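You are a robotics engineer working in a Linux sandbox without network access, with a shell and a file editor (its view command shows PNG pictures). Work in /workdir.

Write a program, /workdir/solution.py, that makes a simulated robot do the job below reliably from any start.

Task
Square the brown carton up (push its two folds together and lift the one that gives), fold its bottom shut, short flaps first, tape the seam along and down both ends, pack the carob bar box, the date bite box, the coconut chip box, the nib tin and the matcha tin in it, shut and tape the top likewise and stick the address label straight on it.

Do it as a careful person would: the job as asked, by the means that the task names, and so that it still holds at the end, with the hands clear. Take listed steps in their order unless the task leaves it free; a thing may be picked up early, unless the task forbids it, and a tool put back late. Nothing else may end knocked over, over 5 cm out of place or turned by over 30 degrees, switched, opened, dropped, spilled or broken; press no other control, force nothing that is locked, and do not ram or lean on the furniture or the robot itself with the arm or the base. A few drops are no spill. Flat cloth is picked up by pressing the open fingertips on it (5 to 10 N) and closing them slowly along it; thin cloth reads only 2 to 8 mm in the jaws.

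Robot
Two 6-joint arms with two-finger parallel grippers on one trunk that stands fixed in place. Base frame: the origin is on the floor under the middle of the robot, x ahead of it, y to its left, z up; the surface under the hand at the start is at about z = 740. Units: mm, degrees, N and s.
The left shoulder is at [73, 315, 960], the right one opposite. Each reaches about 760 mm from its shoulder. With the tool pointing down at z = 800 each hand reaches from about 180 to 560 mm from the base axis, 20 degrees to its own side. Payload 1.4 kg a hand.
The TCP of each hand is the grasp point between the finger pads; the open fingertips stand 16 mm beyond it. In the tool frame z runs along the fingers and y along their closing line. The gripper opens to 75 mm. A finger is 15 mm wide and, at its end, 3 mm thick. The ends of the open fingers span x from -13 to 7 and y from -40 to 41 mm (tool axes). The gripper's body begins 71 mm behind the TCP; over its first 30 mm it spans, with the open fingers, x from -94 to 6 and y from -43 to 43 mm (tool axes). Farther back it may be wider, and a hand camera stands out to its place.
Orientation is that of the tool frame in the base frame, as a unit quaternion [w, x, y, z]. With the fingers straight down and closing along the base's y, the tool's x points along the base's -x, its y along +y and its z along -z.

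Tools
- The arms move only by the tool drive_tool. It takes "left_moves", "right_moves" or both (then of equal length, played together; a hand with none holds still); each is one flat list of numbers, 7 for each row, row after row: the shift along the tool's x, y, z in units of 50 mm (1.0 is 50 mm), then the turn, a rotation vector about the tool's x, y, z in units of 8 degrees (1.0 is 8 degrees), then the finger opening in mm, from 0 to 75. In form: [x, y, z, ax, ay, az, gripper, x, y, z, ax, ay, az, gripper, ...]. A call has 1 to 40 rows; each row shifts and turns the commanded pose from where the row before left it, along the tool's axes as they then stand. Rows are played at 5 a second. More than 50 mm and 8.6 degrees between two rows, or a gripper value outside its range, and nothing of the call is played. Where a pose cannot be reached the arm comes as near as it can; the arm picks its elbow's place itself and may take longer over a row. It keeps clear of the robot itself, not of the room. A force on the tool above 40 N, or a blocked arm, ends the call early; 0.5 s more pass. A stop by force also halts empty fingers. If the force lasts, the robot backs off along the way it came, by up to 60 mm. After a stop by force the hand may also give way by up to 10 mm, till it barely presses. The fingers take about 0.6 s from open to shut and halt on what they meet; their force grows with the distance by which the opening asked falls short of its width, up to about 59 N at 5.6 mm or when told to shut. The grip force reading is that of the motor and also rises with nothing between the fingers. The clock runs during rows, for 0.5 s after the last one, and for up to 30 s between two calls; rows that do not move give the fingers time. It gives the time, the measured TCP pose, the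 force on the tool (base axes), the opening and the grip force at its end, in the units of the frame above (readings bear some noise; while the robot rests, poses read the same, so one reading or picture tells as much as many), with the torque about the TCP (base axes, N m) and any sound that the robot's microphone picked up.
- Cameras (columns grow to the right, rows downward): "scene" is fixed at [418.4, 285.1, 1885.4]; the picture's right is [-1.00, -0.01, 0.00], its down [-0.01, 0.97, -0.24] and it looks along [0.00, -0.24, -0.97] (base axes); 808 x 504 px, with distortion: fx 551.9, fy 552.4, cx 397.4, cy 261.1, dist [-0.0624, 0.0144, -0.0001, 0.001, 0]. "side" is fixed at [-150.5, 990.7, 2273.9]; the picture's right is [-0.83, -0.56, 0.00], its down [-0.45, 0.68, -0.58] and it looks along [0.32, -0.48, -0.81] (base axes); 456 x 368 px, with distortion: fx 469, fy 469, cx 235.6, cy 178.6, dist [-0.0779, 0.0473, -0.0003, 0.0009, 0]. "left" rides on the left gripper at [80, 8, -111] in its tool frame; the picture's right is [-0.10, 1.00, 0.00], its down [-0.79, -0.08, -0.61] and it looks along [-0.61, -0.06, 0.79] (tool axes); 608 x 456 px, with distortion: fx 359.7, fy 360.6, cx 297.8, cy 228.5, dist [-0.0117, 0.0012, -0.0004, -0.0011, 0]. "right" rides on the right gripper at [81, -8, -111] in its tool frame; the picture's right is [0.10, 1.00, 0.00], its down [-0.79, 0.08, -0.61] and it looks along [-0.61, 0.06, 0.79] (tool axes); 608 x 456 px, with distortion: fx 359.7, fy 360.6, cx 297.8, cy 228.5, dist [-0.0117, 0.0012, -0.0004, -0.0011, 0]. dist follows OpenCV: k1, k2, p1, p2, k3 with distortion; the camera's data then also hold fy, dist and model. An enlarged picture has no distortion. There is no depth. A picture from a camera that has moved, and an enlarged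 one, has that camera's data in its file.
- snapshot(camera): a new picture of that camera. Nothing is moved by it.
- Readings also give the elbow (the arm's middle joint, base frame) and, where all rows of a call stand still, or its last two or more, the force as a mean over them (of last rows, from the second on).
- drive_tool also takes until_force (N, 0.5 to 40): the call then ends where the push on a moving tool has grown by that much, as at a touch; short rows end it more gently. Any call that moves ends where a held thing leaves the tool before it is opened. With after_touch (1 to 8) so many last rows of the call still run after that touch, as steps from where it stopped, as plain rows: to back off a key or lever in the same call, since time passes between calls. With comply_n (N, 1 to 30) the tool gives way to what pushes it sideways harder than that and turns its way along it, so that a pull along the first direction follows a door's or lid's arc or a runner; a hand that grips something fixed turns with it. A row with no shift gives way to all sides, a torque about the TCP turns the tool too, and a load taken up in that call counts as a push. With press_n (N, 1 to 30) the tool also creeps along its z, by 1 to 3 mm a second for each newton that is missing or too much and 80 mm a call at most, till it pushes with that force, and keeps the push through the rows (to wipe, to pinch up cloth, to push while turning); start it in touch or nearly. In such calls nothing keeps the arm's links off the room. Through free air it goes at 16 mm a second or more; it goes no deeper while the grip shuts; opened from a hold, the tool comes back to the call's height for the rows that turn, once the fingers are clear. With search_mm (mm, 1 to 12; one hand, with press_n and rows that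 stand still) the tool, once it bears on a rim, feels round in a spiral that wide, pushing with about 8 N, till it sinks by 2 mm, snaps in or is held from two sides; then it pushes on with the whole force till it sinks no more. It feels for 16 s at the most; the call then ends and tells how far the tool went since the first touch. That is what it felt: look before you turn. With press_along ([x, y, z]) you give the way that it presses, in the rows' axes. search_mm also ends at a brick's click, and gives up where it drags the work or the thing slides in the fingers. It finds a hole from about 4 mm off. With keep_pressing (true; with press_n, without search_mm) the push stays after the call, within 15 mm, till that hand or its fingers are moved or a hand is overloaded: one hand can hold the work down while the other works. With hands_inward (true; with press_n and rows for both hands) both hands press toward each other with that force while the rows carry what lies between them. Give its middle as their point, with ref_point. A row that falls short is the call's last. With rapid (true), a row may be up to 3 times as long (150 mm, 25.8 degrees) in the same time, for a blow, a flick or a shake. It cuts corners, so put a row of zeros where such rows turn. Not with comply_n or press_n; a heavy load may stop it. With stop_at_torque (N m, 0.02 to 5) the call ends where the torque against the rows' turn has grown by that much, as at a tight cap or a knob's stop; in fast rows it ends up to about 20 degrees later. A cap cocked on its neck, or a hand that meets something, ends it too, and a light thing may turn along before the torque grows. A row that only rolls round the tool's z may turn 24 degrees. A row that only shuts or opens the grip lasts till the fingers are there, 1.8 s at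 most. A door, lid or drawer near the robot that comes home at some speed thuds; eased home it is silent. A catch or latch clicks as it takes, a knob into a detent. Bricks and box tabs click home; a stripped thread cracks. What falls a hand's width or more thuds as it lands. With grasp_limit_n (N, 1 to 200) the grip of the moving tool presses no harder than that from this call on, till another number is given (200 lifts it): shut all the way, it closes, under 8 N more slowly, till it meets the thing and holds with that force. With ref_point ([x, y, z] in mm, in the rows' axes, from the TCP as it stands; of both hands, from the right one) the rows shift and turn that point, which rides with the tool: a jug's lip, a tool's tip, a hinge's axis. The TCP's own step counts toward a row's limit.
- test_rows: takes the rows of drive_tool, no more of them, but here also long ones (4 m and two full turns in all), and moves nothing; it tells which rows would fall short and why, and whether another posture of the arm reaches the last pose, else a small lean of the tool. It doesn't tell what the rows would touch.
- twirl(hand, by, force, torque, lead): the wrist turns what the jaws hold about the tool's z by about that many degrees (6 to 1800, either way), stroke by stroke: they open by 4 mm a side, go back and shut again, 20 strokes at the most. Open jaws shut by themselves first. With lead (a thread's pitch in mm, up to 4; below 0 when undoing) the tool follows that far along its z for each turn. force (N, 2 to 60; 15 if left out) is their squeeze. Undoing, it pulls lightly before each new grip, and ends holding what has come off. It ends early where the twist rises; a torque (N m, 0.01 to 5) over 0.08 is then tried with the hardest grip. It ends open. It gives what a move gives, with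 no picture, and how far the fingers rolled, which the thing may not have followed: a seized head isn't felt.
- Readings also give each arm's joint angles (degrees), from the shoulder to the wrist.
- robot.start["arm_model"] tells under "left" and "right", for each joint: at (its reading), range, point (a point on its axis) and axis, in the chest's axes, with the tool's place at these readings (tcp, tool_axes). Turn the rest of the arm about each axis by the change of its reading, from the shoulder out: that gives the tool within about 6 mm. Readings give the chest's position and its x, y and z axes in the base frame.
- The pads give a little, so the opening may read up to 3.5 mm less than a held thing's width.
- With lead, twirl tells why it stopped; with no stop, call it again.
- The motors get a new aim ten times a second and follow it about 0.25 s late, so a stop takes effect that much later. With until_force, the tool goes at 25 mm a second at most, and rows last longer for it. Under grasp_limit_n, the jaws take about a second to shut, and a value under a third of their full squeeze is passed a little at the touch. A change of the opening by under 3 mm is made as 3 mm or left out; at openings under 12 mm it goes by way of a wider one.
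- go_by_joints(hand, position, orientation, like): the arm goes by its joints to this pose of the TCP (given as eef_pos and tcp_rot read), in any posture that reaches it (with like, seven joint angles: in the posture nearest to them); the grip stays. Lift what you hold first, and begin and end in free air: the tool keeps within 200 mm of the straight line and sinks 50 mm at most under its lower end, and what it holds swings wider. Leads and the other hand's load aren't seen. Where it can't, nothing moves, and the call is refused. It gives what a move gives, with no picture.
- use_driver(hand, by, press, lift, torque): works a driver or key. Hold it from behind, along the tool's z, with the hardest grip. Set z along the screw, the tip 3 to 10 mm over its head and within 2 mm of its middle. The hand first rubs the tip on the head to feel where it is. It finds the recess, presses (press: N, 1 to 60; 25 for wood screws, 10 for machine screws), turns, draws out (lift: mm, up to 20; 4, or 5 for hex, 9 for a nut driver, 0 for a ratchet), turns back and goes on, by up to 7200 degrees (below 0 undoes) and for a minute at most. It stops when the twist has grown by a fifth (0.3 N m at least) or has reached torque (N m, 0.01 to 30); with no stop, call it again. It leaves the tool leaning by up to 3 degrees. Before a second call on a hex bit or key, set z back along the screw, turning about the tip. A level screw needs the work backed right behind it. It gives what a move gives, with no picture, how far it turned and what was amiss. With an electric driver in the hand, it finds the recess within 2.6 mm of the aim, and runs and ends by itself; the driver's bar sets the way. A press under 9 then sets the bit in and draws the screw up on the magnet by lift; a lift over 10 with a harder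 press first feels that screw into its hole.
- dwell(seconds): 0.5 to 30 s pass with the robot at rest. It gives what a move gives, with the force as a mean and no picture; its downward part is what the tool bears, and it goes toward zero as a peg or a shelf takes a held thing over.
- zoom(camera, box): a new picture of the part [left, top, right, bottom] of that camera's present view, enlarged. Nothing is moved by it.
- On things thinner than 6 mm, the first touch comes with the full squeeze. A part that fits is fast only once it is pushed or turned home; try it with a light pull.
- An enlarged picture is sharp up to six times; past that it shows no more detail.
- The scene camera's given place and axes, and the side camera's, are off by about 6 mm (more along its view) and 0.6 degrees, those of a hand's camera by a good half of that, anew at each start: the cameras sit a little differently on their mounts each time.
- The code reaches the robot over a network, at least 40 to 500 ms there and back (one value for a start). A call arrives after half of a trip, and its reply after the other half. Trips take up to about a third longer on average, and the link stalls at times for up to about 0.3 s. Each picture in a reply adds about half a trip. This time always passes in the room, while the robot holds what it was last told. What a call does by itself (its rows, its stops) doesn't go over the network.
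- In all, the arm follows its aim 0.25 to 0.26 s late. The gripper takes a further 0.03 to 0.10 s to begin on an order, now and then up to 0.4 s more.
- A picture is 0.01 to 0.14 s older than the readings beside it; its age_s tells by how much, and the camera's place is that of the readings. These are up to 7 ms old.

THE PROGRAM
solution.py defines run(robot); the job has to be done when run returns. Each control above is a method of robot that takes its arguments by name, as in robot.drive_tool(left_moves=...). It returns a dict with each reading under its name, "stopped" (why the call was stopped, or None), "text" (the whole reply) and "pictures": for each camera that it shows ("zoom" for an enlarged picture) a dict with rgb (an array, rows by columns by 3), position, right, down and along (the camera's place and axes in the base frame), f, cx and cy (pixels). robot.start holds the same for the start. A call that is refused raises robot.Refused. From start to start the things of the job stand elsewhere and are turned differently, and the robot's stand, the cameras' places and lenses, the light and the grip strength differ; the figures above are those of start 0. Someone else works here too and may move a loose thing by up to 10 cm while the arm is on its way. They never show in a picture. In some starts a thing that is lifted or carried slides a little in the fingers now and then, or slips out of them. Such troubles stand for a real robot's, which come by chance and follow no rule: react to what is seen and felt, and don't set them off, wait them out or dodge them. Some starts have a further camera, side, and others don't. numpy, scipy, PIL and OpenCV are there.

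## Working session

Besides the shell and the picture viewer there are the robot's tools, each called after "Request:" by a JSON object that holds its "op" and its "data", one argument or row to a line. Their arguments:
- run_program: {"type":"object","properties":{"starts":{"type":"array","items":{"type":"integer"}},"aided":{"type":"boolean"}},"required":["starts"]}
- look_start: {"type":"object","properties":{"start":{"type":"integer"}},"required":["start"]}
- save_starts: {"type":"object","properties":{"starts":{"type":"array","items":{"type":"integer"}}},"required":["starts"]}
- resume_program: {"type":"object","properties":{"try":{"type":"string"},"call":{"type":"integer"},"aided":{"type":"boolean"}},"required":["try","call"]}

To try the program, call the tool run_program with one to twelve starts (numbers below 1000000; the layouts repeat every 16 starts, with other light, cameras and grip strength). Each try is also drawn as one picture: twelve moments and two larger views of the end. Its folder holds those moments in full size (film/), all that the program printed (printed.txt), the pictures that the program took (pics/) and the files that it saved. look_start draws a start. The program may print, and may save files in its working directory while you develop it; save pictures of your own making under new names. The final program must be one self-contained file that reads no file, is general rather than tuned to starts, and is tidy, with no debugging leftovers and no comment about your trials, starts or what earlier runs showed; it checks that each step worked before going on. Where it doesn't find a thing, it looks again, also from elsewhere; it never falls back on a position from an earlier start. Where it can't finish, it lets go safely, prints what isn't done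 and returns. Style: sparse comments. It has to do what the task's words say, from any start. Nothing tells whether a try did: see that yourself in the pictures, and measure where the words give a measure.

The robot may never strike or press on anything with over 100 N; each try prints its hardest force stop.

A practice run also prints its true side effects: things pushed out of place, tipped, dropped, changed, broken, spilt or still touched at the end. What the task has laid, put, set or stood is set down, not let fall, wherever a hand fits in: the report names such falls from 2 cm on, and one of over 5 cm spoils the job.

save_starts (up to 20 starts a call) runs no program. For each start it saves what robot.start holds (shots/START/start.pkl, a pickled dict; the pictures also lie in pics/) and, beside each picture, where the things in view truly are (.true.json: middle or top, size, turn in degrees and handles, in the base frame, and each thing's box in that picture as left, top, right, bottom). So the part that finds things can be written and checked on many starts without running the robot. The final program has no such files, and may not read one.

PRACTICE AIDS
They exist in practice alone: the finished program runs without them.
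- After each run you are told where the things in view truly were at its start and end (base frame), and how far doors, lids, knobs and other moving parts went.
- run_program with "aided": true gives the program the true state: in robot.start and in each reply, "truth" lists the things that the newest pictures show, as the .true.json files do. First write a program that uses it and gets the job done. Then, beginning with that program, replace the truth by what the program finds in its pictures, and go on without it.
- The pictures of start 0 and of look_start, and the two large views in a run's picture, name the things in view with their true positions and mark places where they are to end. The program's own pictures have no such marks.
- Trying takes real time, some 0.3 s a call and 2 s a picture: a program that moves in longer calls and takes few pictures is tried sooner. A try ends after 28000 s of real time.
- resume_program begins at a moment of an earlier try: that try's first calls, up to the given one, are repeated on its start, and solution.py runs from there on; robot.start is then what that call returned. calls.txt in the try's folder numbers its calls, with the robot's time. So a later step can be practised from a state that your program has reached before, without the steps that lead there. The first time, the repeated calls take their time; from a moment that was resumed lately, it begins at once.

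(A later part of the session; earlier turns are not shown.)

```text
truly, at the start (base frame, mm): carob bar box middle [330.0, 222.0, 764.0], turned -87.0 degrees; brown carton inside top [415.0, -29.0, 818.0], turned -111.0 degrees; date bite box middle [409.0, 227.0, 766.0], turned -87.0 degrees; coconut chip box middle [484.0, 231.0, 766.0], turned -87.0 degrees; nib tin middle [554.0, 280.0, 767.0], turned -87.0 degrees; matcha tin middle [559.0, 190.0, 767.0], turned -87.0 degrees; address label middle [721.0, -392.0, 815.0], turned -62.0 degrees; brown carton back bottom flap middle [320.0, -153.0, 751.0], turned to 0.0 degrees (shut 90.0, open 0.0); brown carton front bottom flap middle [374.0, -13.0, 742.0], turned to 0.0 degrees (shut 90.0, open 0.0); brown carton back wall middle [403.0, -185.0, 751.0], turned to 178.0 degrees (shut 90.0, open 0.0); brown carton left bottom flap middle [390.0, 18.0, 748.0], turned to 0.0 degrees (shut 90.0, open 0.0); brown carton left wall middle [470.0, -13.0, 748.0], turned to 2.0 degrees (shut 90.0, open 0.0); brown carton back top flap middle [486.0, -217.0, 751.0], turned to 0.0 degrees (shut 90.0, open 0.0); brown carton front top flap middle [540.0, -77.0, 742.0], turned to 0.0 degrees (shut 90.0, open 0.0); brown carton left top flap middle [549.0, -43.0, 748.0], turned to 0.0 degrees (shut 90.0, open 0.0); snack board middle [439.0, 228.0, 744.0], turned -87.0 degrees
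truly, at the end (base frame, mm): brown carton middle [408.0, -85.0, 792.0], turned 150.0 degrees; carob bar box middle [487.0, 0.0, 763.0], turned -30.0 degrees; brown carton inside top [446.0, -18.0, 748.0], turned 150.0 degrees; date bite box middle [453.0, -62.0, 764.0], turned -29.0 degrees; coconut chip box middle [449.0, -61.0, 800.0], turned -31.0 degrees; nib tin middle [510.0, -13.0, 799.0], turned -107.0 degrees; matcha tin middle [460.0, 14.0, 796.0], turned -103.0 degrees; address label middle [431.0, -47.0, 845.0], turned -119.0 degrees; red tape gun middle [457.0, -456.0, 777.0], turned -3.0 degrees; snack board middle [439.0, 228.0, 744.0], turned -87.0 degrees; tape gun board middle [464.0, -446.0, 744.0], turned -102.0 degrees; brown carton right top flap middle [382.0, 19.0, 839.0], turned to 89.9 degrees (shut 90.0, open 0.0); brown carton right wall middle [349.0, 38.0, 792.0], turned to 89.8 degrees (shut 90.0, open 0.0); brown carton back top flap middle [465.0, 15.0, 843.0], turned to 90.2 degrees (shut 90.0, open 0.0); brown carton back wall middle [484.0, 48.0, 792.0], turned to 90.2 degrees (shut 90.0, open 0.0); brown carton front top flap middle [427.0, -52.0, 843.0], turned to 90.2 degrees (shut 90.0, open 0.0)
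truly, parts that move: brown carton back bottom flap turns from 90 (shut) to 0 (open) degrees: 0 at the start, -32.9 to 90.3 on the way, 90 at the end; brown carton front bottom flap turns from 90 (shut) to 0 (open) degrees: 0 at the start, -6.3 to 90.3 on the way, 90 at the end; brown carton back wall turns from 90 (shut) to 0 (open) degrees: 178 at the start, 45 to 178 on the way, 90.2 at the end; brown carton left bottom flap turns from 90 (shut) to 0 (open) degrees: 0 at the start, 0 to 103.9 on the way, 89.7 at the end; brown carton left wall turns from 90 (shut) to 0 (open) degrees: 2 at the start, 2 to 135 on the way, 89.8 at the end; brown carton back top flap turns from 90 (shut) to 0 (open) degrees: 0 at the start, -1.6 to 90.3 on the way, 90.2 at the end; brown carton front top flap turns from 90 (shut) to 0 (open) degrees: 0 at the start, -0.9 to 90.3 on the way, 90.2 at the end; brown carton left top flap turns from 90 (shut) to 0 (open) degrees: 0 at the start, -2.2 to 96.4 on the way, 89.9 at the end
The carton is packed, taped and labelled.

start 174: the program ran to its end; ended at 2388 s after 1062 calls; force stops 1, the hardest at 40 N; side effects: none; picture: runs/182_start174/film.png
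truly, at the start (base frame, mm): brown carton middle [274.0, -226.0, 742.0], turned -114.0 degrees; carob bar box middle [350.0, 38.0, 764.0], turned -134.0 degrees; brown carton inside top [233.0, -208.0, 818.0], turned -114.0 degrees; date bite box middle [408.0, -18.0, 766.0], turned -134.0 degrees; coconut chip box middle [461.0, -70.0, 766.0], turned -134.0 degrees; nib tin middle [544.0, -88.0, 767.0], turned -134.0 degrees; matcha tin middle [482.0, -153.0, 767.0], turned -134.0 degrees; address label middle [230.0, -723.0, 815.0], turned -146.0 degrees; brown carton back top flap middle [294.0, -399.0, 751.0], turned to 0.0 degrees (shut 90.0, open 0.0); brown carton front top flap middle [355.0, -262.0, 742.0], turned to 0.0 degrees (shut 90.0, open 0.0); brown carton back wall middle [213.0, -363.0, 751.0], turned to 178.0 degrees (shut 90.0, open 0.0); brown carton left top flap middle [366.0, -228.0, 748.0], turned to 0.0 degrees (shut 90.0, open 0.0); carton leaflet middle [476.0, -540.0, 873.0], turned -141.0 degrees; brown carton left wall middle [288.0, -194.0, 748.0], turned to 2.0 degrees (shut 90.0, open 0.0); brown carton back bottom flap middle [132.0, -327.0, 751.0], turned to 0.0 degrees (shut 90.0, open 0.0); brown carton front bottom flap middle [193.0, -190.0, 742.0], turned to 0.0 degrees (shut 90.0, open 0.0)
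truly, at the end (base frame, mm): brown carton middle [279.0, -302.0, 792.0], turned 146.0 degrees; carob bar box middle [364.0, -220.0, 763.0], turned -33.0 degrees; brown carton inside top [322.0, -239.0, 748.0], turned 146.0 degrees; date bite box middle [319.0, -280.0, 764.0], turned -33.0 degrees; coconut chip box middle [315.0, -281.0, 800.0], turned -36.0 degrees; nib tin middle [386.0, -236.0, 799.0], turned -108.0 degrees; matcha tin middle [333.0, -205.0, 796.0], turned -99.0 degrees; address label middle [309.0, -267.0, 845.0], turned -122.0 degrees; brown carton front top flap middle [300.0, -271.0, 843.0], turned to 90.2 degrees (shut 90.0, open 0.0); brown carton right top flap middle [259.0, -194.0, 839.0], turned to 89.9 degrees (shut 90.0, open 0.0); brown carton left top flap middle [379.0, -280.0, 839.0], turned to 89.9 degrees (shut 90.0, open 0.0); brown carton back top flap middle [338.0, -203.0, 843.0], turned to 90.2 degrees (shut 90.0, open 0.0); brown carton right wall middle [227.0, -174.0, 792.0], turned to 87.4 degrees (shut 90.0, open 0.0); red tape gun middle [-25.0, -576.0, 777.0], turned -17.0 degrees; brown carton front bottom flap middle [300.0, -271.0, 742.0], turned to 90.0 degrees (shut 90.0, open 0.0); brown carton left wall middle [412.0, -300.0, 792.0], turned to 87.4 degrees (shut 90.0, open 0.0)
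truly, parts that move: brown carton back top flap turns from 90 (shut) to 0 (open) degrees: 0 at the start, -2.1 to 90.3 on the way, 90.2 at the end; brown carton front top flap turns from 90 (shut) to 0 (open) degrees: 0 at the start, -0.9 to 90.3 on the way, 90.2 at the end; brown carton back wall turns from 90 (shut) to 0 (open) degrees: 178 at the start, 45 to 178 on the way, 92.6 at the end; brown carton left top flap turns from 90 (shut) to 0 (open) degrees: 0 at the start, -0.6 to 102.7 on the way, 89.9 at the end; brown carton left wall turns from 90 (shut) to 0 (open) degrees: 2 at the start, 2 to 135 on the way, 87.4 at the end; brown carton back bottom flap turns from 90 (shut) to 0 (open) degrees: 0 at the start, -32.2 to 90.3 on the way, 90 at the end; brown carton front bottom flap turns from 90 (shut) to 0 (open) degrees: 0 at the start, -19.7 to 90.3 on the way, 90 at the end; brown carton left bottom flap turns from 90 (shut) to 0 (open) degrees: 0 at the start, 0 to 99.1 on the way, 89.7 at the end
The carton is packed, taped and labelled.

start 175: the program ran to its end; ended at 1492 s after 726 calls; force stops 0; side effects: none; picture: runs/182_start175/film.png
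truly, at the start (base frame, mm): brown carton middle [383.0, 9.0, 742.0], turned 7.0 degrees; carob bar box middle [325.0, 270.0, 764.0], turned -94.0 degrees; brown carton inside top [388.0, -35.0, 818.0], turned 7.0 degrees; date bite box middle [405.0, 264.0, 766.0], turned -94.0 degrees; coconut chip box middle [479.0, 259.0, 766.0], turned -94.0 degrees; nib tin middle [555.0, 298.0, 767.0], turned -94.0 degrees; matcha tin middle [548.0, 208.0, 767.0], turned -94.0 degrees; address label middle [726.0, -378.0, 815.0], turned -107.0 degrees; brown carton left bottom flap middle [358.0, -80.0, 748.0], turned to 0.0 degrees (shut 90.0, open 0.0); brown carton left wall middle [348.0, 5.0, 748.0], turned to 2.0 degrees (shut 90.0, open 0.0); brown carton front bottom flap middle [394.0, -79.0, 742.0], turned to 0.0 degrees (shut 90.0, open 0.0); brown carton left top flap middle [338.0, 89.0, 748.0], turned to 0.0 degrees (shut 90.0, open 0.0); brown carton front top flap middle [373.0, 97.0, 742.0], turned to 0.0 degrees (shut 90.0, open 0.0); brown carton back bottom flap middle [543.0, -61.0, 751.0], turned to 0.0 degrees (shut 90.0, open 0.0); brown carton back wall middle [532.0, 27.0, 751.0], turned to 178.0 degrees (shut 90.0, open 0.0); brown carton back top flap middle [521.0, 115.0, 751.0], turned to 0.0 degrees (shut 90.0, open 0.0)
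truly, at the end (base frame, mm): brown carton middle [411.0, -85.0, 792.0], turned 150.0 degrees; carob bar box middle [488.0, -3.0, 763.0], turned -29.0 degrees; brown carton inside top [449.0, -18.0, 748.0], turned 150.0 degrees; date bite box middle [453.0, -61.0, 764.0], turned -29.0 degrees; coconut chip box middle [448.0, -64.0, 800.0], turned -30.0 degrees; nib tin middle [510.0, -14.0, 799.0], turned -124.0 degrees; matcha tin middle [455.0, 14.0, 796.0], turned -110.0 degrees; address label middle [438.0, -47.0, 845.0], turned -120.0 degrees; red tape gun middle [452.0, -331.0, 777.0], turned 5.0 degrees; tape gun board middle [473.0, -296.0, 744.0], turned -108.0 degrees; snack board middle [435.0, 262.0, 744.0], turned -94.0 degrees; brown carton front top flap middle [430.0, -51.0, 843.0], turned to 90.2 degrees (shut 90.0, open 0.0)
truly, parts that move: brown carton left bottom flap turns from 90 (shut) to 0 (open) degrees: 0 at the start, 0 to 104.6 on the way, 89.7 at the end; brown carton left wall turns from 90 (shut) to 0 (open) degrees: 2 at the start, 2 to 135 on the way, 89.2 at the end; brown carton front bottom flap turns from 90 (shut) to 0 (open) degrees: 0 at the start, -10.5 to 90.3 on the way, 90 at the end; brown carton left top flap turns from 90 (shut) to 0 (open) degrees: 0 at the start, -3.6 to 101 on the way, 89.9 at the end; brown carton front top flap turns from 90 (shut) to 0 (open) degrees: 0 at the start, -10.1 to 90.3 on the way, 90.2 at the end; brown carton back bottom flap turns from 90 (shut) to 0 (open) degrees: 0 at the start, -32.4 to 90.3 on the way, 90 at the end; brown carton back wall turns from 90 (shut) to 0 (open) degrees: 178 at the start, 45 to 178 on the way, 90.8 at the end; brown carton back top flap turns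 from 90 (shut) to 0 (open) degrees: 0 at the start, -0.5 to 90.3 on the way, 90.2 at the end
The carton is packed, taped and labelled.

start 176: the program ran to its end; ended at 1431 s after 645 calls; force stops 0; side effects: none; picture: runs/182_start176/film.png
truly, at the start (base frame, mm): brown carton middle [489.0, 40.0, 742.0], turned -115.0 degrees; carob bar box middle [330.0, 310.0, 764.0], turned -88.0 degrees; brown carton inside top [448.0, 59.0, 818.0], turned -115.0 degrees; date bite box middle [410.0, 313.0, 766.0], turned -88.0 degrees; coconut chip box middle [485.0, 315.0, 766.0], turned -88.0 degrees; nib tin middle [555.0, 363.0, 767.0], turned -88.0 degrees; matcha tin middle [558.0, 273.0, 767.0], turned -88.0 degrees; address label middle [726.0, -340.0, 815.0], turned -100.0 degrees; brown carton back bottom flap middle [345.0, -59.0, 751.0], turned to 0.0 degrees (shut 90.0, open 0.0); brown carton back wall middle [426.0, -96.0, 751.0], turned to 178.0 degrees (shut 90.0, open 0.0); brown carton front bottom flap middle [408.0, 77.0, 742.0], turned to 0.0 degrees (shut 90.0, open 0.0); brown carton left bottom flap middle [427.0, 107.0, 748.0], turned to 0.0 degrees (shut 90.0, open 0.0); brown carton left wall middle [504.0, 72.0, 748.0], turned to 2.0 degrees (shut 90.0, open 0.0); brown carton back top flap middle [506.0, -134.0, 751.0], turned to 0.0 degrees (shut 90.0, open 0.0); brown carton front top flap middle [569.0, 2.0, 742.0], turned to 0.0 degrees (shut 90.0, open 0.0); brown carton left top flap middle [581.0, 36.0, 748.0], turned to 0.0 degrees (shut 90.0, open 0.0)
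truly, at the end (base frame, mm): brown carton middle [422.0, -83.0, 792.0], turned 150.0 degrees; carob bar box middle [498.0, 0.0, 763.0], turned -29.0 degrees; brown carton inside top [461.0, -16.0, 748.0], turned 150.0 degrees; date bite box middle [463.0, -58.0, 764.0], turned -30.0 degrees; coconut chip box middle [456.0, -64.0, 800.0], turned -31.0 degrees; nib tin middle [519.0, -12.0, 799.0], turned -121.0 degrees; matcha tin middle [461.0, 26.0, 795.0], turned -110.0 degrees; address label middle [444.0, -44.0, 845.0], turned -121.0 degrees; red tape gun middle [445.0, -354.0, 777.0], turned -6.0 degrees; tape gun board middle [450.0, -347.0, 744.0], turned -104.0 degrees; snack board middle [440.0, 314.0, 744.0], turned -88.0 degrees; brown carton front top flap middle [441.0, -50.0, 843.0], turned to 90.2 degrees (shut 90.0, open 0.0)
truly, parts that move: brown carton back bottom flap turns from 90 (shut) to 0 (open) degrees: 0 at the start, -32.3 to 90.3 on the way, 90 at the end; brown carton back wall turns from 90 (shut) to 0 (open) degrees: 178 at the start, 45 to 178 on the way, 92.5 at the end; brown carton front bottom flap turns from 90 (shut) to 0 (open) degrees: 0 at the start, -1.4 to 90.3 on the way, 90 at the end; brown carton left bottom flap turns from 90 (shut) to 0 (open) degrees: 0 at the start, 0 to 107 on the way, 89.7 at the end; brown carton left wall turns from 90 (shut) to 0 (open) degrees: 2 at the start, 2 to 135 on the way, 87.5 at the end; brown carton back top flap turns from 90 (shut) to 0 (open) degrees: 0 at the start, -0.8 to 90.3 on the way, 90.2 at the end; brown carton front top flap turns from 90 (shut) to 0 (open) degrees: 0 at the start, -0.4 to 90.3 on the way, 90.2 at the end; brown carton left top flap turns from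 90 (shut) to 0 (open) degrees: 0 at the start, -4.1 to 102.3 on the way, 89.9 at the end
The carton is packed, taped and labelled.

start 177: the program ran to its end; ended at 1383 s after 583 calls; force stops 0; side effects: none; picture: runs/182_start177/film.png
truly, at the start (base frame, mm): brown carton middle [408.0, 44.0, 742.0], turned -111.0 degrees; carob bar box middle [272.0, 303.0, 764.0], turned -91.0 degrees; brown carton inside top [366.0, 60.0, 818.0], turned -111.0 degrees; date bite box middle [352.0, 302.0, 766.0], turned -91.0 degrees; coconut chip box middle [427.0, 301.0, 766.0], turned -91.0 degrees; nib tin middle [499.0, 344.0, 767.0], turned -91.0 degrees; matcha tin middle [498.0, 254.0, 767.0], turned -91.0 degrees; address label middle [671.0, -341.0, 815.0], turned -76.0 degrees; brown carton back bottom flap middle [271.0, -64.0, 751.0], turned to 0.0 degrees (shut 90.0, open 0.0); brown carton back wall middle [354.0, -96.0, 751.0], turned to 178.0 degrees (shut 90.0, open 0.0); brown carton front bottom flap middle [325.0, 76.0, 742.0], turned to 0.0 degrees (shut 90.0, open 0.0); brown carton left bottom flap middle [342.0, 107.0, 748.0], turned to 0.0 degrees (shut 90.0, open 0.0); brown carton left wall middle [421.0, 77.0, 748.0], turned to 2.0 degrees (shut 90.0, open 0.0); brown carton back top flap middle [437.0, -128.0, 751.0], turned to 0.0 degrees (shut 90.0, open 0.0); brown carton front top flap middle [491.0, 12.0, 742.0], turned to 0.0 degrees (shut 90.0, open 0.0); brown carton left top flap middle [500.0, 46.0, 748.0], turned to 0.0 degrees (shut 90.0, open 0.0)
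truly, at the end (base frame, mm): brown carton middle [401.0, -47.0, 866.0], turned -38.0 degrees; carob bar box middle [272.0, 303.0, 764.0], turned -91.0 degrees; brown carton inside top [448.0, 13.0, 911.0], turned -38.0 degrees; date bite box middle [352.0, 302.0, 766.0], turned -91.0 degrees; coconut chip box middle [427.0, 301.0, 766.0], turned -91.0 degrees; nib tin middle [499.0, 344.0, 767.0], turned -91.0 degrees; matcha tin middle [498.0, 254.0, 767.0], turned -91.0 degrees; address label middle [671.0, -341.0, 815.0], turned -76.0 degrees; snack board middle [382.0, 301.0, 744.0], turned -91.0 degrees; red tape gun middle [389.0, -338.0, 777.0], turned 13.0 degrees; tape gun board middle [392.0, -331.0, 744.0], turned -85.0 degrees; brown carton left wall middle [362.0, 81.0, 866.0], turned to 88.4 degrees (shut 90.0, open 0.0); brown carton left bottom flap middle [391.0, 57.0, 913.0], turned to 90.0 degrees (shut 90.0, open 0.0); brown carton left top flap middle [363.0, 80.0, 782.0], turned to 1.2 degrees (shut 90.0, open 0.0)
truly, parts that move: brown carton back bottom flap turns from 90 (shut) to 0 (open) degrees: 0 at the start, -31.7 to 90.3 on the way, 90.3 at the end; brown carton back wall turns from 90 (shut) to 0 (open) degrees: 178 at the start, 45 to 178 on the way, 91.6 at the end; brown carton front bottom flap turns from 90 (shut) to 0 (open) degrees: 0 at the start, -5.8 to 90.3 on the way, 90.3 at the end; brown carton left bottom flap turns from 90 (shut) to 0 (open) degrees: 0 at the start, 0 to 102.1 on the way, 90 at the end; brown carton left wall turns from 90 (shut) to 0 (open) degrees: 2 at the start, 2 to 135 on the way, 88.4 at the end; brown carton back top flap turns from 90 (shut) to 0 (open) degrees: 0 at the start, 0 to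 2.2 on the way, 1 at the end; brown carton front top flap turns from 90 (shut) to 0 (open) degrees: 0 at the start, -0.9 to 0.4 on the way, 0.1 at the end; brown carton left top flap turns from 90 (shut) to 0 (open) degrees: 0 at the start, -0.5 to 2 on the way, 1.2 at the end
Stopped, because the tape did not hold. Not done: tape the bottom, turn it over, pack it, fold the top, tape the top, put the tape gun back, stick the label on straight, tidy up.

start 178: the program ran to its end; ended at 1465 s after 645 calls; force stops 0; side effects: none; picture: runs/182_start178/film.png
truly, at the start (base frame, mm): brown carton middle [495.0, 58.0, 742.0], turned -95.0 degrees; carob bar box middle [374.0, 361.0, 764.0], turned -92.0 degrees; brown carton inside top [450.0, 61.0, 818.0], turned -95.0 degrees; date bite box middle [454.0, 359.0, 766.0], turned -92.0 degrees; coconut chip box middle [529.0, 357.0, 766.0], turned -92.0 degrees; nib tin middle [602.0, 400.0, 767.0], turned -92.0 degrees; matcha tin middle [600.0, 310.0, 767.0], turned -92.0 degrees; address label middle [763.0, -272.0, 815.0], turned -81.0 degrees; snack board middle [484.0, 358.0, 744.0], turned -92.0 degrees; brown carton back bottom flap middle [394.0, -85.0, 751.0], turned to 0.0 degrees (shut 90.0, open 0.0); brown carton right bottom flap middle [395.0, -120.0, 744.0], turned to -0.0 degrees (shut 90.0, open 0.0); brown carton front bottom flap middle [406.0, 65.0, 742.0], turned to 0.0 degrees (shut 90.0, open 0.0); brown carton left bottom flap middle [413.0, 99.0, 748.0], turned to 0.0 degrees (shut 90.0, open 0.0); brown carton back wall middle [483.0, -92.0, 751.0], turned to 178.0 degrees (shut 90.0, open 0.0); brown carton left wall middle [498.0, 93.0, 748.0],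 turned to 2.0 degrees (shut 90.0, open 0.0); brown carton back top flap middle [571.0, -99.0, 751.0], turned to 0.0 degrees (shut 90.0, open 0.0)
truly, at the end (base frame, mm): brown carton middle [397.0, -105.0, 792.0], turned 150.0 degrees; carob bar box middle [477.0, -25.0, 763.0], turned 150.0 degrees; brown carton inside top [436.0, -38.0, 748.0], turned 150.0 degrees; date bite box middle [442.0, -87.0, 765.0], turned 149.0 degrees; coconut chip box middle [434.0, -84.0, 800.0], turned -30.0 degrees; nib tin middle [501.0, -35.0, 799.0], turned -138.0 degrees; matcha tin middle [447.0, -8.0, 796.0], turned -130.0 degrees; address label middle [423.0, -66.0, 845.0], turned -119.0 degrees; snack board middle [484.0, 358.0, 744.0], turned -92.0 degrees; brown carton right top flap middle [372.0, -1.0, 839.0], turned to 89.9 degrees (shut 90.0, open 0.0); brown carton right wall middle [339.0, 18.0, 792.0], turned to 89.7 degrees (shut 90.0, open 0.0); brown carton back top flap middle [455.0, -4.0, 843.0], turned to 90.2 degrees (shut 90.0, open 0.0); brown carton back wall middle [474.0, 29.0, 792.0], turned to 90.3 degrees (shut 90.0, open 0.0)
truly, parts that move: brown carton back bottom flap turns from 90 (shut) to 0 (open) degrees: 0 at the start, -32.6 to 90.3 on the way, 90 at the end; brown carton right bottom flap turns from 90 (shut) to 0 (open) degrees: -0 at the start, -0 to 105.5 on the way, 89.7 at the end; brown carton front bottom flap turns from 90 (shut) to 0 (open) degrees: 0 at the start, -5.2 to 90.3 on the way, 90 at the end; brown carton left bottom flap turns from 90 (shut) to 0 (open) degrees: 0 at the start, 0 to 104.7 on the way, 89.7 at the end; brown carton back wall turns from 90 (shut) to 0 (open) degrees: 178 at the start, 45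 to 178 on the way, 90.3 at the end; brown carton left wall turns from 90 (shut) to 0 (open) degrees: 2 at the start, 2 to 135 on the way, 89.7 at the end; brown carton back top flap turns from 90 (shut) to 0 (open) degrees: 0 at the start, -0.8 to 90.3 on the way, 90.2 at the end; brown carton front top flap turns from 90 (shut) to 0 (open) degrees: 0 at the start, -10.3 to 90.3 on the way, 90.2 at the end
The carton is packed, taped and labelled.
```

```bash
cd /workdir; ls runs/182_start170/pics | grep png | tail -60 | tr '\n' ' '; echo; ls runs/182_start177/pics | grep png | tail -70 | tr '\n' ' '; echo; sed -n 455,760p src/d_steps.py
```

```text
030_left.png 033_left.png 035_left.png 038_left.png 040_left.png 043_left.png 045_left.png 053_right.png 055_right.png 058_right.png 060_right.png 063_right.png 065_right.png 068_right.png 070_right.png 073_right.png 075_right.png 081_zoom.png 082_scene.png 083_zoom.png 084_zoom.png 086_zoom.png 087_zoom.png 103_zoom.png 126_zoom.png 127_zoom.png 143_zoom.png 165_zoom.png 166_zoom.png 190_zoom.png 204_zoom.png 224_zoom.png 251_zoom.png 289_zoom.png 290_zoom.png 299_right.png 311_zoom.png 312_zoom.png 319_right.png 322_right.png 337_right.png 355_zoom.png 356_zoom.png 368_zoom.png 369_zoom.png 375_right.png 378_right.png 393_right.png 451_zoom.png 452_zoom.png 469_zoom.png 470_zoom.png 481_zoom.png 482_zoom.png 487_zoom.png 491_zoom.png 495_zoom.png 501_right.png 514_zoom.png 515_zoom.png 
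021_zoom.png 025_left.png 027_left.png 030_left.png 032_left.png 035_left.png 037_left.png 040_left.png 042_left.png 045_left.png 047_left.png 056_right.png 059_right.png 061_right.png 064_right.png 066_right.png 069_right.png 071_right.png 074_right.png 076_right.png 079_right.png 084_zoom.png 085_scene.png 086_zoom.png 087_zoom.png 089_zoom.png 090_zoom.png 106_zoom.png 121_zoom.png 145_zoom.png 146_zoom.png 170_zoom.png 184_zoom.png 206_zoom.png 233_zoom.png 270_zoom.png 271_zoom.png 280_right.png 293_zoom.png 294_zoom.png 300_right.png 303_right.png 318_right.png 337_zoom.png 338_zoom.png 339_zoom.png 345_right.png 348_right.png 363_right.png 427_zoom.png 428_zoom.png 429_zoom.png 431_zoom.png 437_right.png 440_right.png 455_right.png 523_zoom.png 524_zoom.png 525_zoom.png 526_zoom.png 533_right.png 536_right.png 550_right.png 615_zoom.png 616_zoom.png 617_zoom.png 622_zoom.png 628_right.png 640_zoom.png 641_zoom.png 
        """The left hand's fingers astride the far long flap, r from its crease."""
        return place.tip(*V(76.7, y, self.top - 2) + ry(-lean) @ V(0, 0, r), along_seam(pitch, -lean), opening)

    def take_flap(self, y, pitch, lean, r):
        arms = self.arms
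        arms.go("left", self.pinch(self.box, y + 25, pitch, lean, 112, 62), by_joints=True, hold=0)
        arms.go("left", self.pinch(self.box, y, pitch, lean, r, 62 if lean < 30 else 36), speed=12)
        arms.settle("left")
        self.shut_on("left", "flap", 1.2, 8)

    def tow(self, goal, *hold):
        self.arms.go("left", *[self.pinch(self.box.towards(goal, k), *hold) for k in (0.25, 0.5, 0.75, 1)], speed=8, spin=3)
        self.arms.settle("left")
        self.box = goal

    def leave_flap(self, y, pitch, lean):
        self.arms.fingers("left", 40)
        self.arms.untrim("left")
        self.arms.go("left", self.pinch(self.box, y + 25, pitch, lean, 112), speed=12, hold=0)

    def drag(self, goal):
        hold = (40, 35, self.flaps[0], 45) if self.flaps[2] < 40 else (*FLAP_END, self.flaps[0], 45)
        self.take_flap(*hold)
        self.tow(goal, *hold)
        self.leave_flap(*hold[:3])
        self.arms.park("left")

    def place(self, goal, mm=15, degrees=5):
        """Moves the open carton by its far long flap."""
        for i in range(4):
            if self.box.near(goal, mm + 4 * i, degrees + i):
                return
            self.attempt(self.drag, goal)
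            self.see_box()
        if not self.box.near(goal, mm + 20, degrees + 6):
            raise Trouble("the carton would not move into place")

    def fold(self, fingers, half, hinge, end, start=0, brace=0):
        """Folds flaps inward under the given fingers, with a push that follows the angle and radius that they read.

        The other hand, if one folds alone, holds against it and presses down by brace. Gives the way back.
        """
        arms, box = self.arms, self.box
        out = {h: SIDE[h] * (V(0, 1, 0) if half > 100 else V(1, 0, 0)) for h in fingers}

        def radius(a):
            return np.interp(a, [30, 90], [58, 50])

        def tips(a, away=0, up=0):
            x, z = on_flap(half, a, radius(a), PAD)
            return {h: box.tip(*spot + out[h] * (x + away) + UP * (hinge + z + up), attitude, grip)
                    for h, (spot, attitude, grip) in fingers.items()}

        arms.move(**both(tips(start, 22, 50)), by_joints=True, hold=0)
        arms.move(**both(tips(start, 22)), speed=10)
        arms.settle(*fingers)
        arms.move(**both(tips(start)), speed=10)
        force, angle, stalled = {h: V(2, 0) for h in fingers}, dict.fromkeys(fingers, start), 0
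        while min(angle.values()) < end and stalled < 5:
            least = min(angle.values())
            goal = min(least + 14, end + 9)
            c, s = np.cos(rad(goal - 6)), np.sin(rad(goal - 6))
            push = {h: box.axes @ (f[0] * (-c * out[h] - s * UP) + f[1] * (c * UP - s * out[h])) for h, f in force.items()}
            push.update({h: -sum(push.values()) * V(0.7, 0.7, 0) - brace * UP for h in SIDE if h not in fingers})
            arms.move(**both(tips(goal)), speed=8, hold=1, ramp=2, push=push)
            for h in fingers:
                p = box.local(arms.tip(h)) - fingers[h][0]
                x, z = half - p @ out[h], p[2] - hinge
                r = np.hypot(x, z)
                angle[h] = deg(np.arctan2(x, z) + np.arcsin(min(1, PAD / r)))
                force[h] = np.clip(force[h] + V((goal - angle[h] - 3) * 0.22, (radius(angle[h]) - r) * 0.2), [1, -5], [20, 6])
            self.note("fold", goal, angle, force)
            stalled = stalled + 1 if min(angle.values()) < least + 1.5 else 0
        return both(tips(end - 20, 0, 4), tips(45, 10, 20), tips(20, 10, 55))

    def leave_folds(self, way_back):
        self.arms.untrim()
        self.arms.move(**way_back, speed=15, hold=0, push=FREE)
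        self.arms.park()

    def fold_short(self):
        """Two spread fingertips on each flap also keep the walls square."""
        fingers = {h: (V(0, 0, 0), rz(90 - 90 * s) @ along_seam(27), 52) for h, s in SIDE.items()}
        self.leave_folds(self.fold(fingers, 111.7, self.top - 5.7, 97))

    def trap_short(self):
        """Presses the short flaps flat and, as they would spring back, bends the far long flap over their edges."""
        arms, box = self.arms, self.box

        def bridge(z):
            return box.tip(-14, 59, self.top + z, ry(-12) @ rz(6) @ along_seam(-39), 0)

        arms.go("right", bridge(105), by_joints=True, hold=0)
        arms.go("right", bridge(62), speed=15)
        arms.settle("right")
        arms.go("right", bridge(2), speed=8, push=-5 * UP, ramp=9)
        arms.settle("right")
        self.take_flap(*FLAP_END, self.flaps[0], 42)
        arms.go("left", *[self.pinch(box, *FLAP_END, lean, 42) for lean in (15, 28)], spin=4)
        arms.untrim("right")
        arms.go("right", bridge(40), speed=12, hold=0, push=FREE["right"])
        arms.shift("right", box.axes @ V(-10, -50, 70), hold=0)
        arms.park("right")

    def crease_far(self):
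        """Bends the far long flap so far that, let go, it keeps the short ones down."""
        def lean_to(*leans, hold=0):
            self.arms.go("left", *[self.pinch(self.box, *FLAP_END, lean, 42) for lean in leans], spin=4, hold=hold)

        self.trap_short()
        lean_to(40, 50)
        self.tow(self.tape_at, *FLAP_END, 50, 42)
        lean_to(60, 70, hold=20)
        lean_to(56, 42, 28, hold=2)
        self.leave_flap(*FLAP_END, 28)
        self.arms.park("left")

    def fold_long(self):
        """The far flap goes first, against a brace on the near wall; pressed flat, it frees the near one of the short ones."""
        arms, (far, near) = self.arms, self.flaps[:2]

        def wall(away, up=0):
            return self.box.tip(-78.5 - PAD - away, 0, self.top - 28 + up, ry(-50) @ DOWN, 70)

        arms.go("right", wall(45, 70), by_joints=True, hold=0)
        arms.go("right", wall(18), speed=15)
        arms.settle("right")
        arms.go("right", wall(0), speed=6)
        way_back = self.fold({"left": (V(0, 0, 0), along_seam(27, 25), 0)}, 76.7, self.top - 2, 81, far - 3)
        arms.move(push={"left": -16 * UP, "right": FREE["right"]})
        arms.untrim("right")
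        arms.go("right", wall(25), wall(30, 70), speed=15, hold=0)
        way_back.update(self.fold({"right": (V(0, 0, 0), ry(-43) @ DOWN, 70)}, 76.7, self.top - 2, 81, near, 16))
        self.leave_folds(way_back)

    def fold_flaps(self):
        """Folds the short flaps, then the long ones, going by what the flaps are seen to do."""
        for _ in range(9):
            far, near, short = *self.flaps[:2], min(self.flaps[2:])
            if short < FOLDED < max(far, near):
                break
            if min(far, near) > FOLDED:
                return
            if short < FOLDED:
                place, action, outcome = self.fold_at, self.fold_short, [0, 0, 55, 55]
            elif far < 18:
                place, action, outcome = self.fold_at, self.crease_far, [30, near, 82, 86]
            else:
                place, action, outcome = self.tape_at, self.fold_long, [47, 47, 86, 86]
            self.place(place, 22, 8)
            self.attempt(action)
            self.see_box(flaps=outcome)
        raise Trouble("the flaps would not stay folded")

    def at_gun(self, place, spot, attitude, up, grip=None):
        """A hand that leans to one side comes in from that side."""
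        return place.at(*spot + V(0, up * attitude[1, 2] / attitude[2, 2], GUN_Z + up)), place.axes @ attitude, grip

    def see_gun(self):
        """If someone has moved the gun, its home has moved with it."""
        left, self.gun = self.gun, self.eyes.gun(self.gun)
        if not self.gun_held and not self.gun.near(left, 22, 12):
            self.gun_home = self.gun.moved(*left.local(self.gun_home.origin)[:2], self.gun_home.yaw - left.yaw)
        self.gun_held = False

    def grasp_gun(self, spot, attitude, trust=0):
        """The hand's own view corrects the aim across the handle and, as far as it is trusted, along it."""
        arms = self.arms
        arms.go("right", self.at_gun(self.gun, spot, attitude, 120, GUN_OPENING), by_joints=True, spin=8, hold=0)
        arms.go("right", self.at_gun(self.gun, spot, attitude, 45))
        arms.settle("right")
        seen = self.eyes.below("right", see_gun, self.gun, 0.25, 40, 12)
        self.gun = self.gun.moved(*self.gun.local(seen.origin)[:2] * V(trust, 0.8), 0.5 * (seen.yaw - self.gun.yaw))
        arms.go("right", self.at_gun(self.gun, spot, attitude, 0), speed=8)
        self.gun_held = True
        self.shut_on("right", "handle", 17, 27 + 15 * abs(attitude[1, 2]))
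        if trust:
            self.gun_level = self.gun_pitch()
        arms.untrim("right")
        arms.go("right", self.at_gun(self.gun, spot, attitude, 24), speed=6, push=3.5 * UP)

    def gun_pitch(self):
        view, (p, R) = self.eyes.look("right"), self.arms.pose("right")
        return see_droop(view, R @ TAPE_HAND.T, p, TAPE_GRIP + GUN_Z * UP)

    def lay_gun(self, place, spot, attitude, up=24):
        """Takes aim at a height at which the gun's nose is clear of the board, even if it has sunk."""
        arms = self.arms
        arms.go("right", self.at_gun(place, spot, attitude, up), speed=10, spin=5)
        arms.settle("right", times=2)
        arms.go("right", self.at_gun(place, spot, attitude, 0), speed=5, push=FREE["right"], ramp=9)
        arms.fingers("right", GUN_OPENING)
        arms.untrim("right")
        arms.go("right", self.at_gun(place, spot, attitude, 120), hold=0)
        arms.park("right")
        self.gun = place
        self.see_gun()

    def off_wall(self, place, spot, attitude):
        """How far the wrist and its camera stay from the table's edge as the hand grips a gun that lies there."""
        p, R, _ = self.at_gun(place, spot, attitude, 0)
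        points = (*links("right", ik("right", p, R)[0])[2:4], p + R @ V(90, 0, -120))
        return min(self.wall.local(V(*points))[:, 1] - (78, 78, 25))

    def has_room(self, place, spot, attitude, spare):
        nearer = Place(*place.origin[:2] + V(0, 2 + 13 * spare), place.yaw)
        return (self.off_wall(place, spot, attitude) > 22 * spare
                and off_platform(*self.at_gun(place, spot, attitude, 0)[:2]) > 14 + 16 * spare
                and not self.arms.meets_robot("right", [self.at_gun(nearer, spot, attitude, up, GUN_OPENING) for up in (120, 45, 0)]))

    def turn_gun(self, goal):
        """The hand leans and grips off centre no more than it has to, to keep clear of the robot and of the table's edge."""
        def awkwardness(spot, hand, spare):
            cramp = max(0, 1 - self.off_wall(self.gun, spot, hand) / 48)
            return abs(hand[1, 2]) - hand[0, 2] / 4 + (TURN_GRIP - spot)[1] / 150 - spare / 3 + cramp

        hands = [rx(lean) @ ry(-pitch) @ DOWN for lean, pitch in product(range(-32, 25, 8), (18, 6, -6, -16))]
        grips = product((TURN_GRIP, TURN_GRIP - V(0, 7, 0)), hands, (0.4, 0))
        for spot, hand, spare in sorted(grips, key=lambda grip: awkwardness(*grip)):
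            if all(self.has_room(place, spot, hand, spare) for place in (self.gun, goal)):
                self.note("hand", spare * 10, deg(np.arcsin(hand[1::-1, 2])), spot[1], self.off_wall(self.gun, spot, hand), goal)
                if self.attempt(self.grasp_gun, spot, hand):
                    self.attempt(self.lay_gun, goal, spot, hand)
                return
        raise Trouble("the tape gun lies out of reach")

    def handy(self, place, spare):
        """Tells whether the hand can take a gun that lies there the way that taping needs."""
        roll = ik("right", *self.at_gun(place, TAPE_GRIP, TAPE_HAND, 0)[:2])[0][5]
        return 0 < roll < 113 - 6 * spare and self.has_room(place, TAPE_GRIP, TAPE_HAND, spare)

    def handy_place(self):
        """The gun's home, turned about the roll and shifted no more than it takes."""
        home = self.gun_home
        for turn, shift in sorted(grid((176, 4), (30, 10)) + V(0, 30), key=lambda change: np.abs(change) @ (1, 0.2)):
            place = Place(*(home.at(*ROLL) - rz(home.yaw + turn) @ ROLL)[:2] + shift * V(-0.4, 1), home.yaw + turn)
            if self.handy(place, 1):
                return place
        raise Trouble("the tape gun lies out of reach")

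    def take_gun(self):
        for _ in range(7):
            self.see_gun()
            goal = self.handy_place()
            if not self.handy(self.gun, 0) or not self.gun.near(goal, 40, 15):
                self.turn_gun(goal)
            elif self.attempt(self.lift_gun):
                return
        raise Trouble("the tape gun could not be picked up")

    def lift_gun(self):
        self.grasp_gun(TAPE_GRIP, TAPE_HAND, 0.7)
        self.arms.go("right", self.at_gun(self.gun, TAPE_GRIP, TAPE_HAND, 140), hold=0)

    def hold_shut(self):
        """Presses both long flaps down, one finger on each, beyond the middle of the seam."""
        arms, A = self.arms, along_seam(25)
        arms.go("left", self.box.tip(0, 57, self.top + 95, A, 70), by_joints=True, hold=0)
        arms.go("left", self.box.tip(0, 57, self.top + 55, A), speed=15)
        arms.settle("left")
        for up, share, opening in ((35, 0, 70), (22, 0.25, 62), (10, 0.5, 56), (0, 0.8, 54), (0, 1, 54)):
            arms.go("left", self.box.tip(0, 57, self.top + up, A, opening), speed=8, hold=1, ramp=2, push=-HOLD * share * UP)
            arms.trim("left", [UP], 0.5)
        self.note("shut", self.box.local(arms.tip("left")) - self.top * UP)

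    def hold_aside(self):
        arms, A = self.arms, along_seam(20, 22)
        arms.untrim("left")
        arms.shift("left", self.box.axes @ V(0, 25, 25), speed=6, hold=0, push=FREE["left"])
        arms.go("left", self.box.tip(60, 60, self.top + 25, A), self.box.tip(57, 15, self.top + 20, A, 0), speed=10)
        arms.settle("left")
        arms.go("left", self.box.tip(57, 15, self.top - 2, A), speed=6, hold=0)
        arms.go("left", push=-HOLD * UP, ramp=4, hold=3)

    def with_gun(self, y, z, tilt):
        """Pose of the hand that has the gun's roller over the seam, z above the carton's top."""
        A = self.box.axes @ np.array([[0, 0, -1], [0, -1, 0], [-1, 0, 0]]) @ rz(-tilt)
        return self.box.at(0, y, self.top + z) + A @ (TAPE_GRIP - ROLLER), A @ TAPE_HAND, None

    def roller_at(self):
        p, R = self.arms.pose("right")
        return (self.box.local(p + R @ TAPE_HAND.T @ (ROLLER - TAPE_GRIP)) - self.top * UP)[1:]

    def roll(self, *points, force=(0, 0), contact=None, gain=0.5, **options):
        """Takes the roller through (y, z, tilt) with a force along y and z; gives the y and z that it reached."""
        arms, box = self.arms, self.box
        path = [self.with_gun(*point) for point in points]
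        lever, push = box.at(0, points[-1][0], self.top + points[-1][1]) - path[-1][0], box.axes @ V(0, *force)
        brace = -HOLD * UP - np.clip(force[0], -5, 6) * box.axes[:, 1]
        arms.move(right=path, push={"right": np.r_[push + 4 * UP, np.cross(lever / 1000, push)], "left": brace}, **options)
        if gain:
            arms.trim("right", [box.axes[:, contact]] if contact else [], gain, lever)
        self.note("roll", points[-1], force, "->", self.roller_at(), arms.width("right"), " ".join(arms.sounds))
        return self.roller_at()

    def run_tape(self, leeway):
        arms, roll = self.arms, self.roll
        del arms.sounds[:]
        arms.go("right", self.with_gun(-95, 240 - self.top, 0), by_joints=True, hold=0, push=4 * UP)
        arms.go("right", self.with_gun(-150, 30, 10), speed=20, hold=0)
        roll((-150, -10, 10), speed=15, gain=0.8)
        if abs(self.gun_pitch() - self.gun_level) > leeway:
            raise Trouble("the tape gun has turned in the fingers")
        roll((-145, -45, 10), speed=10, gain=0.8)
        roll((-136, -67, 10), speed=6)
        loose = arms.offset["right"]
```

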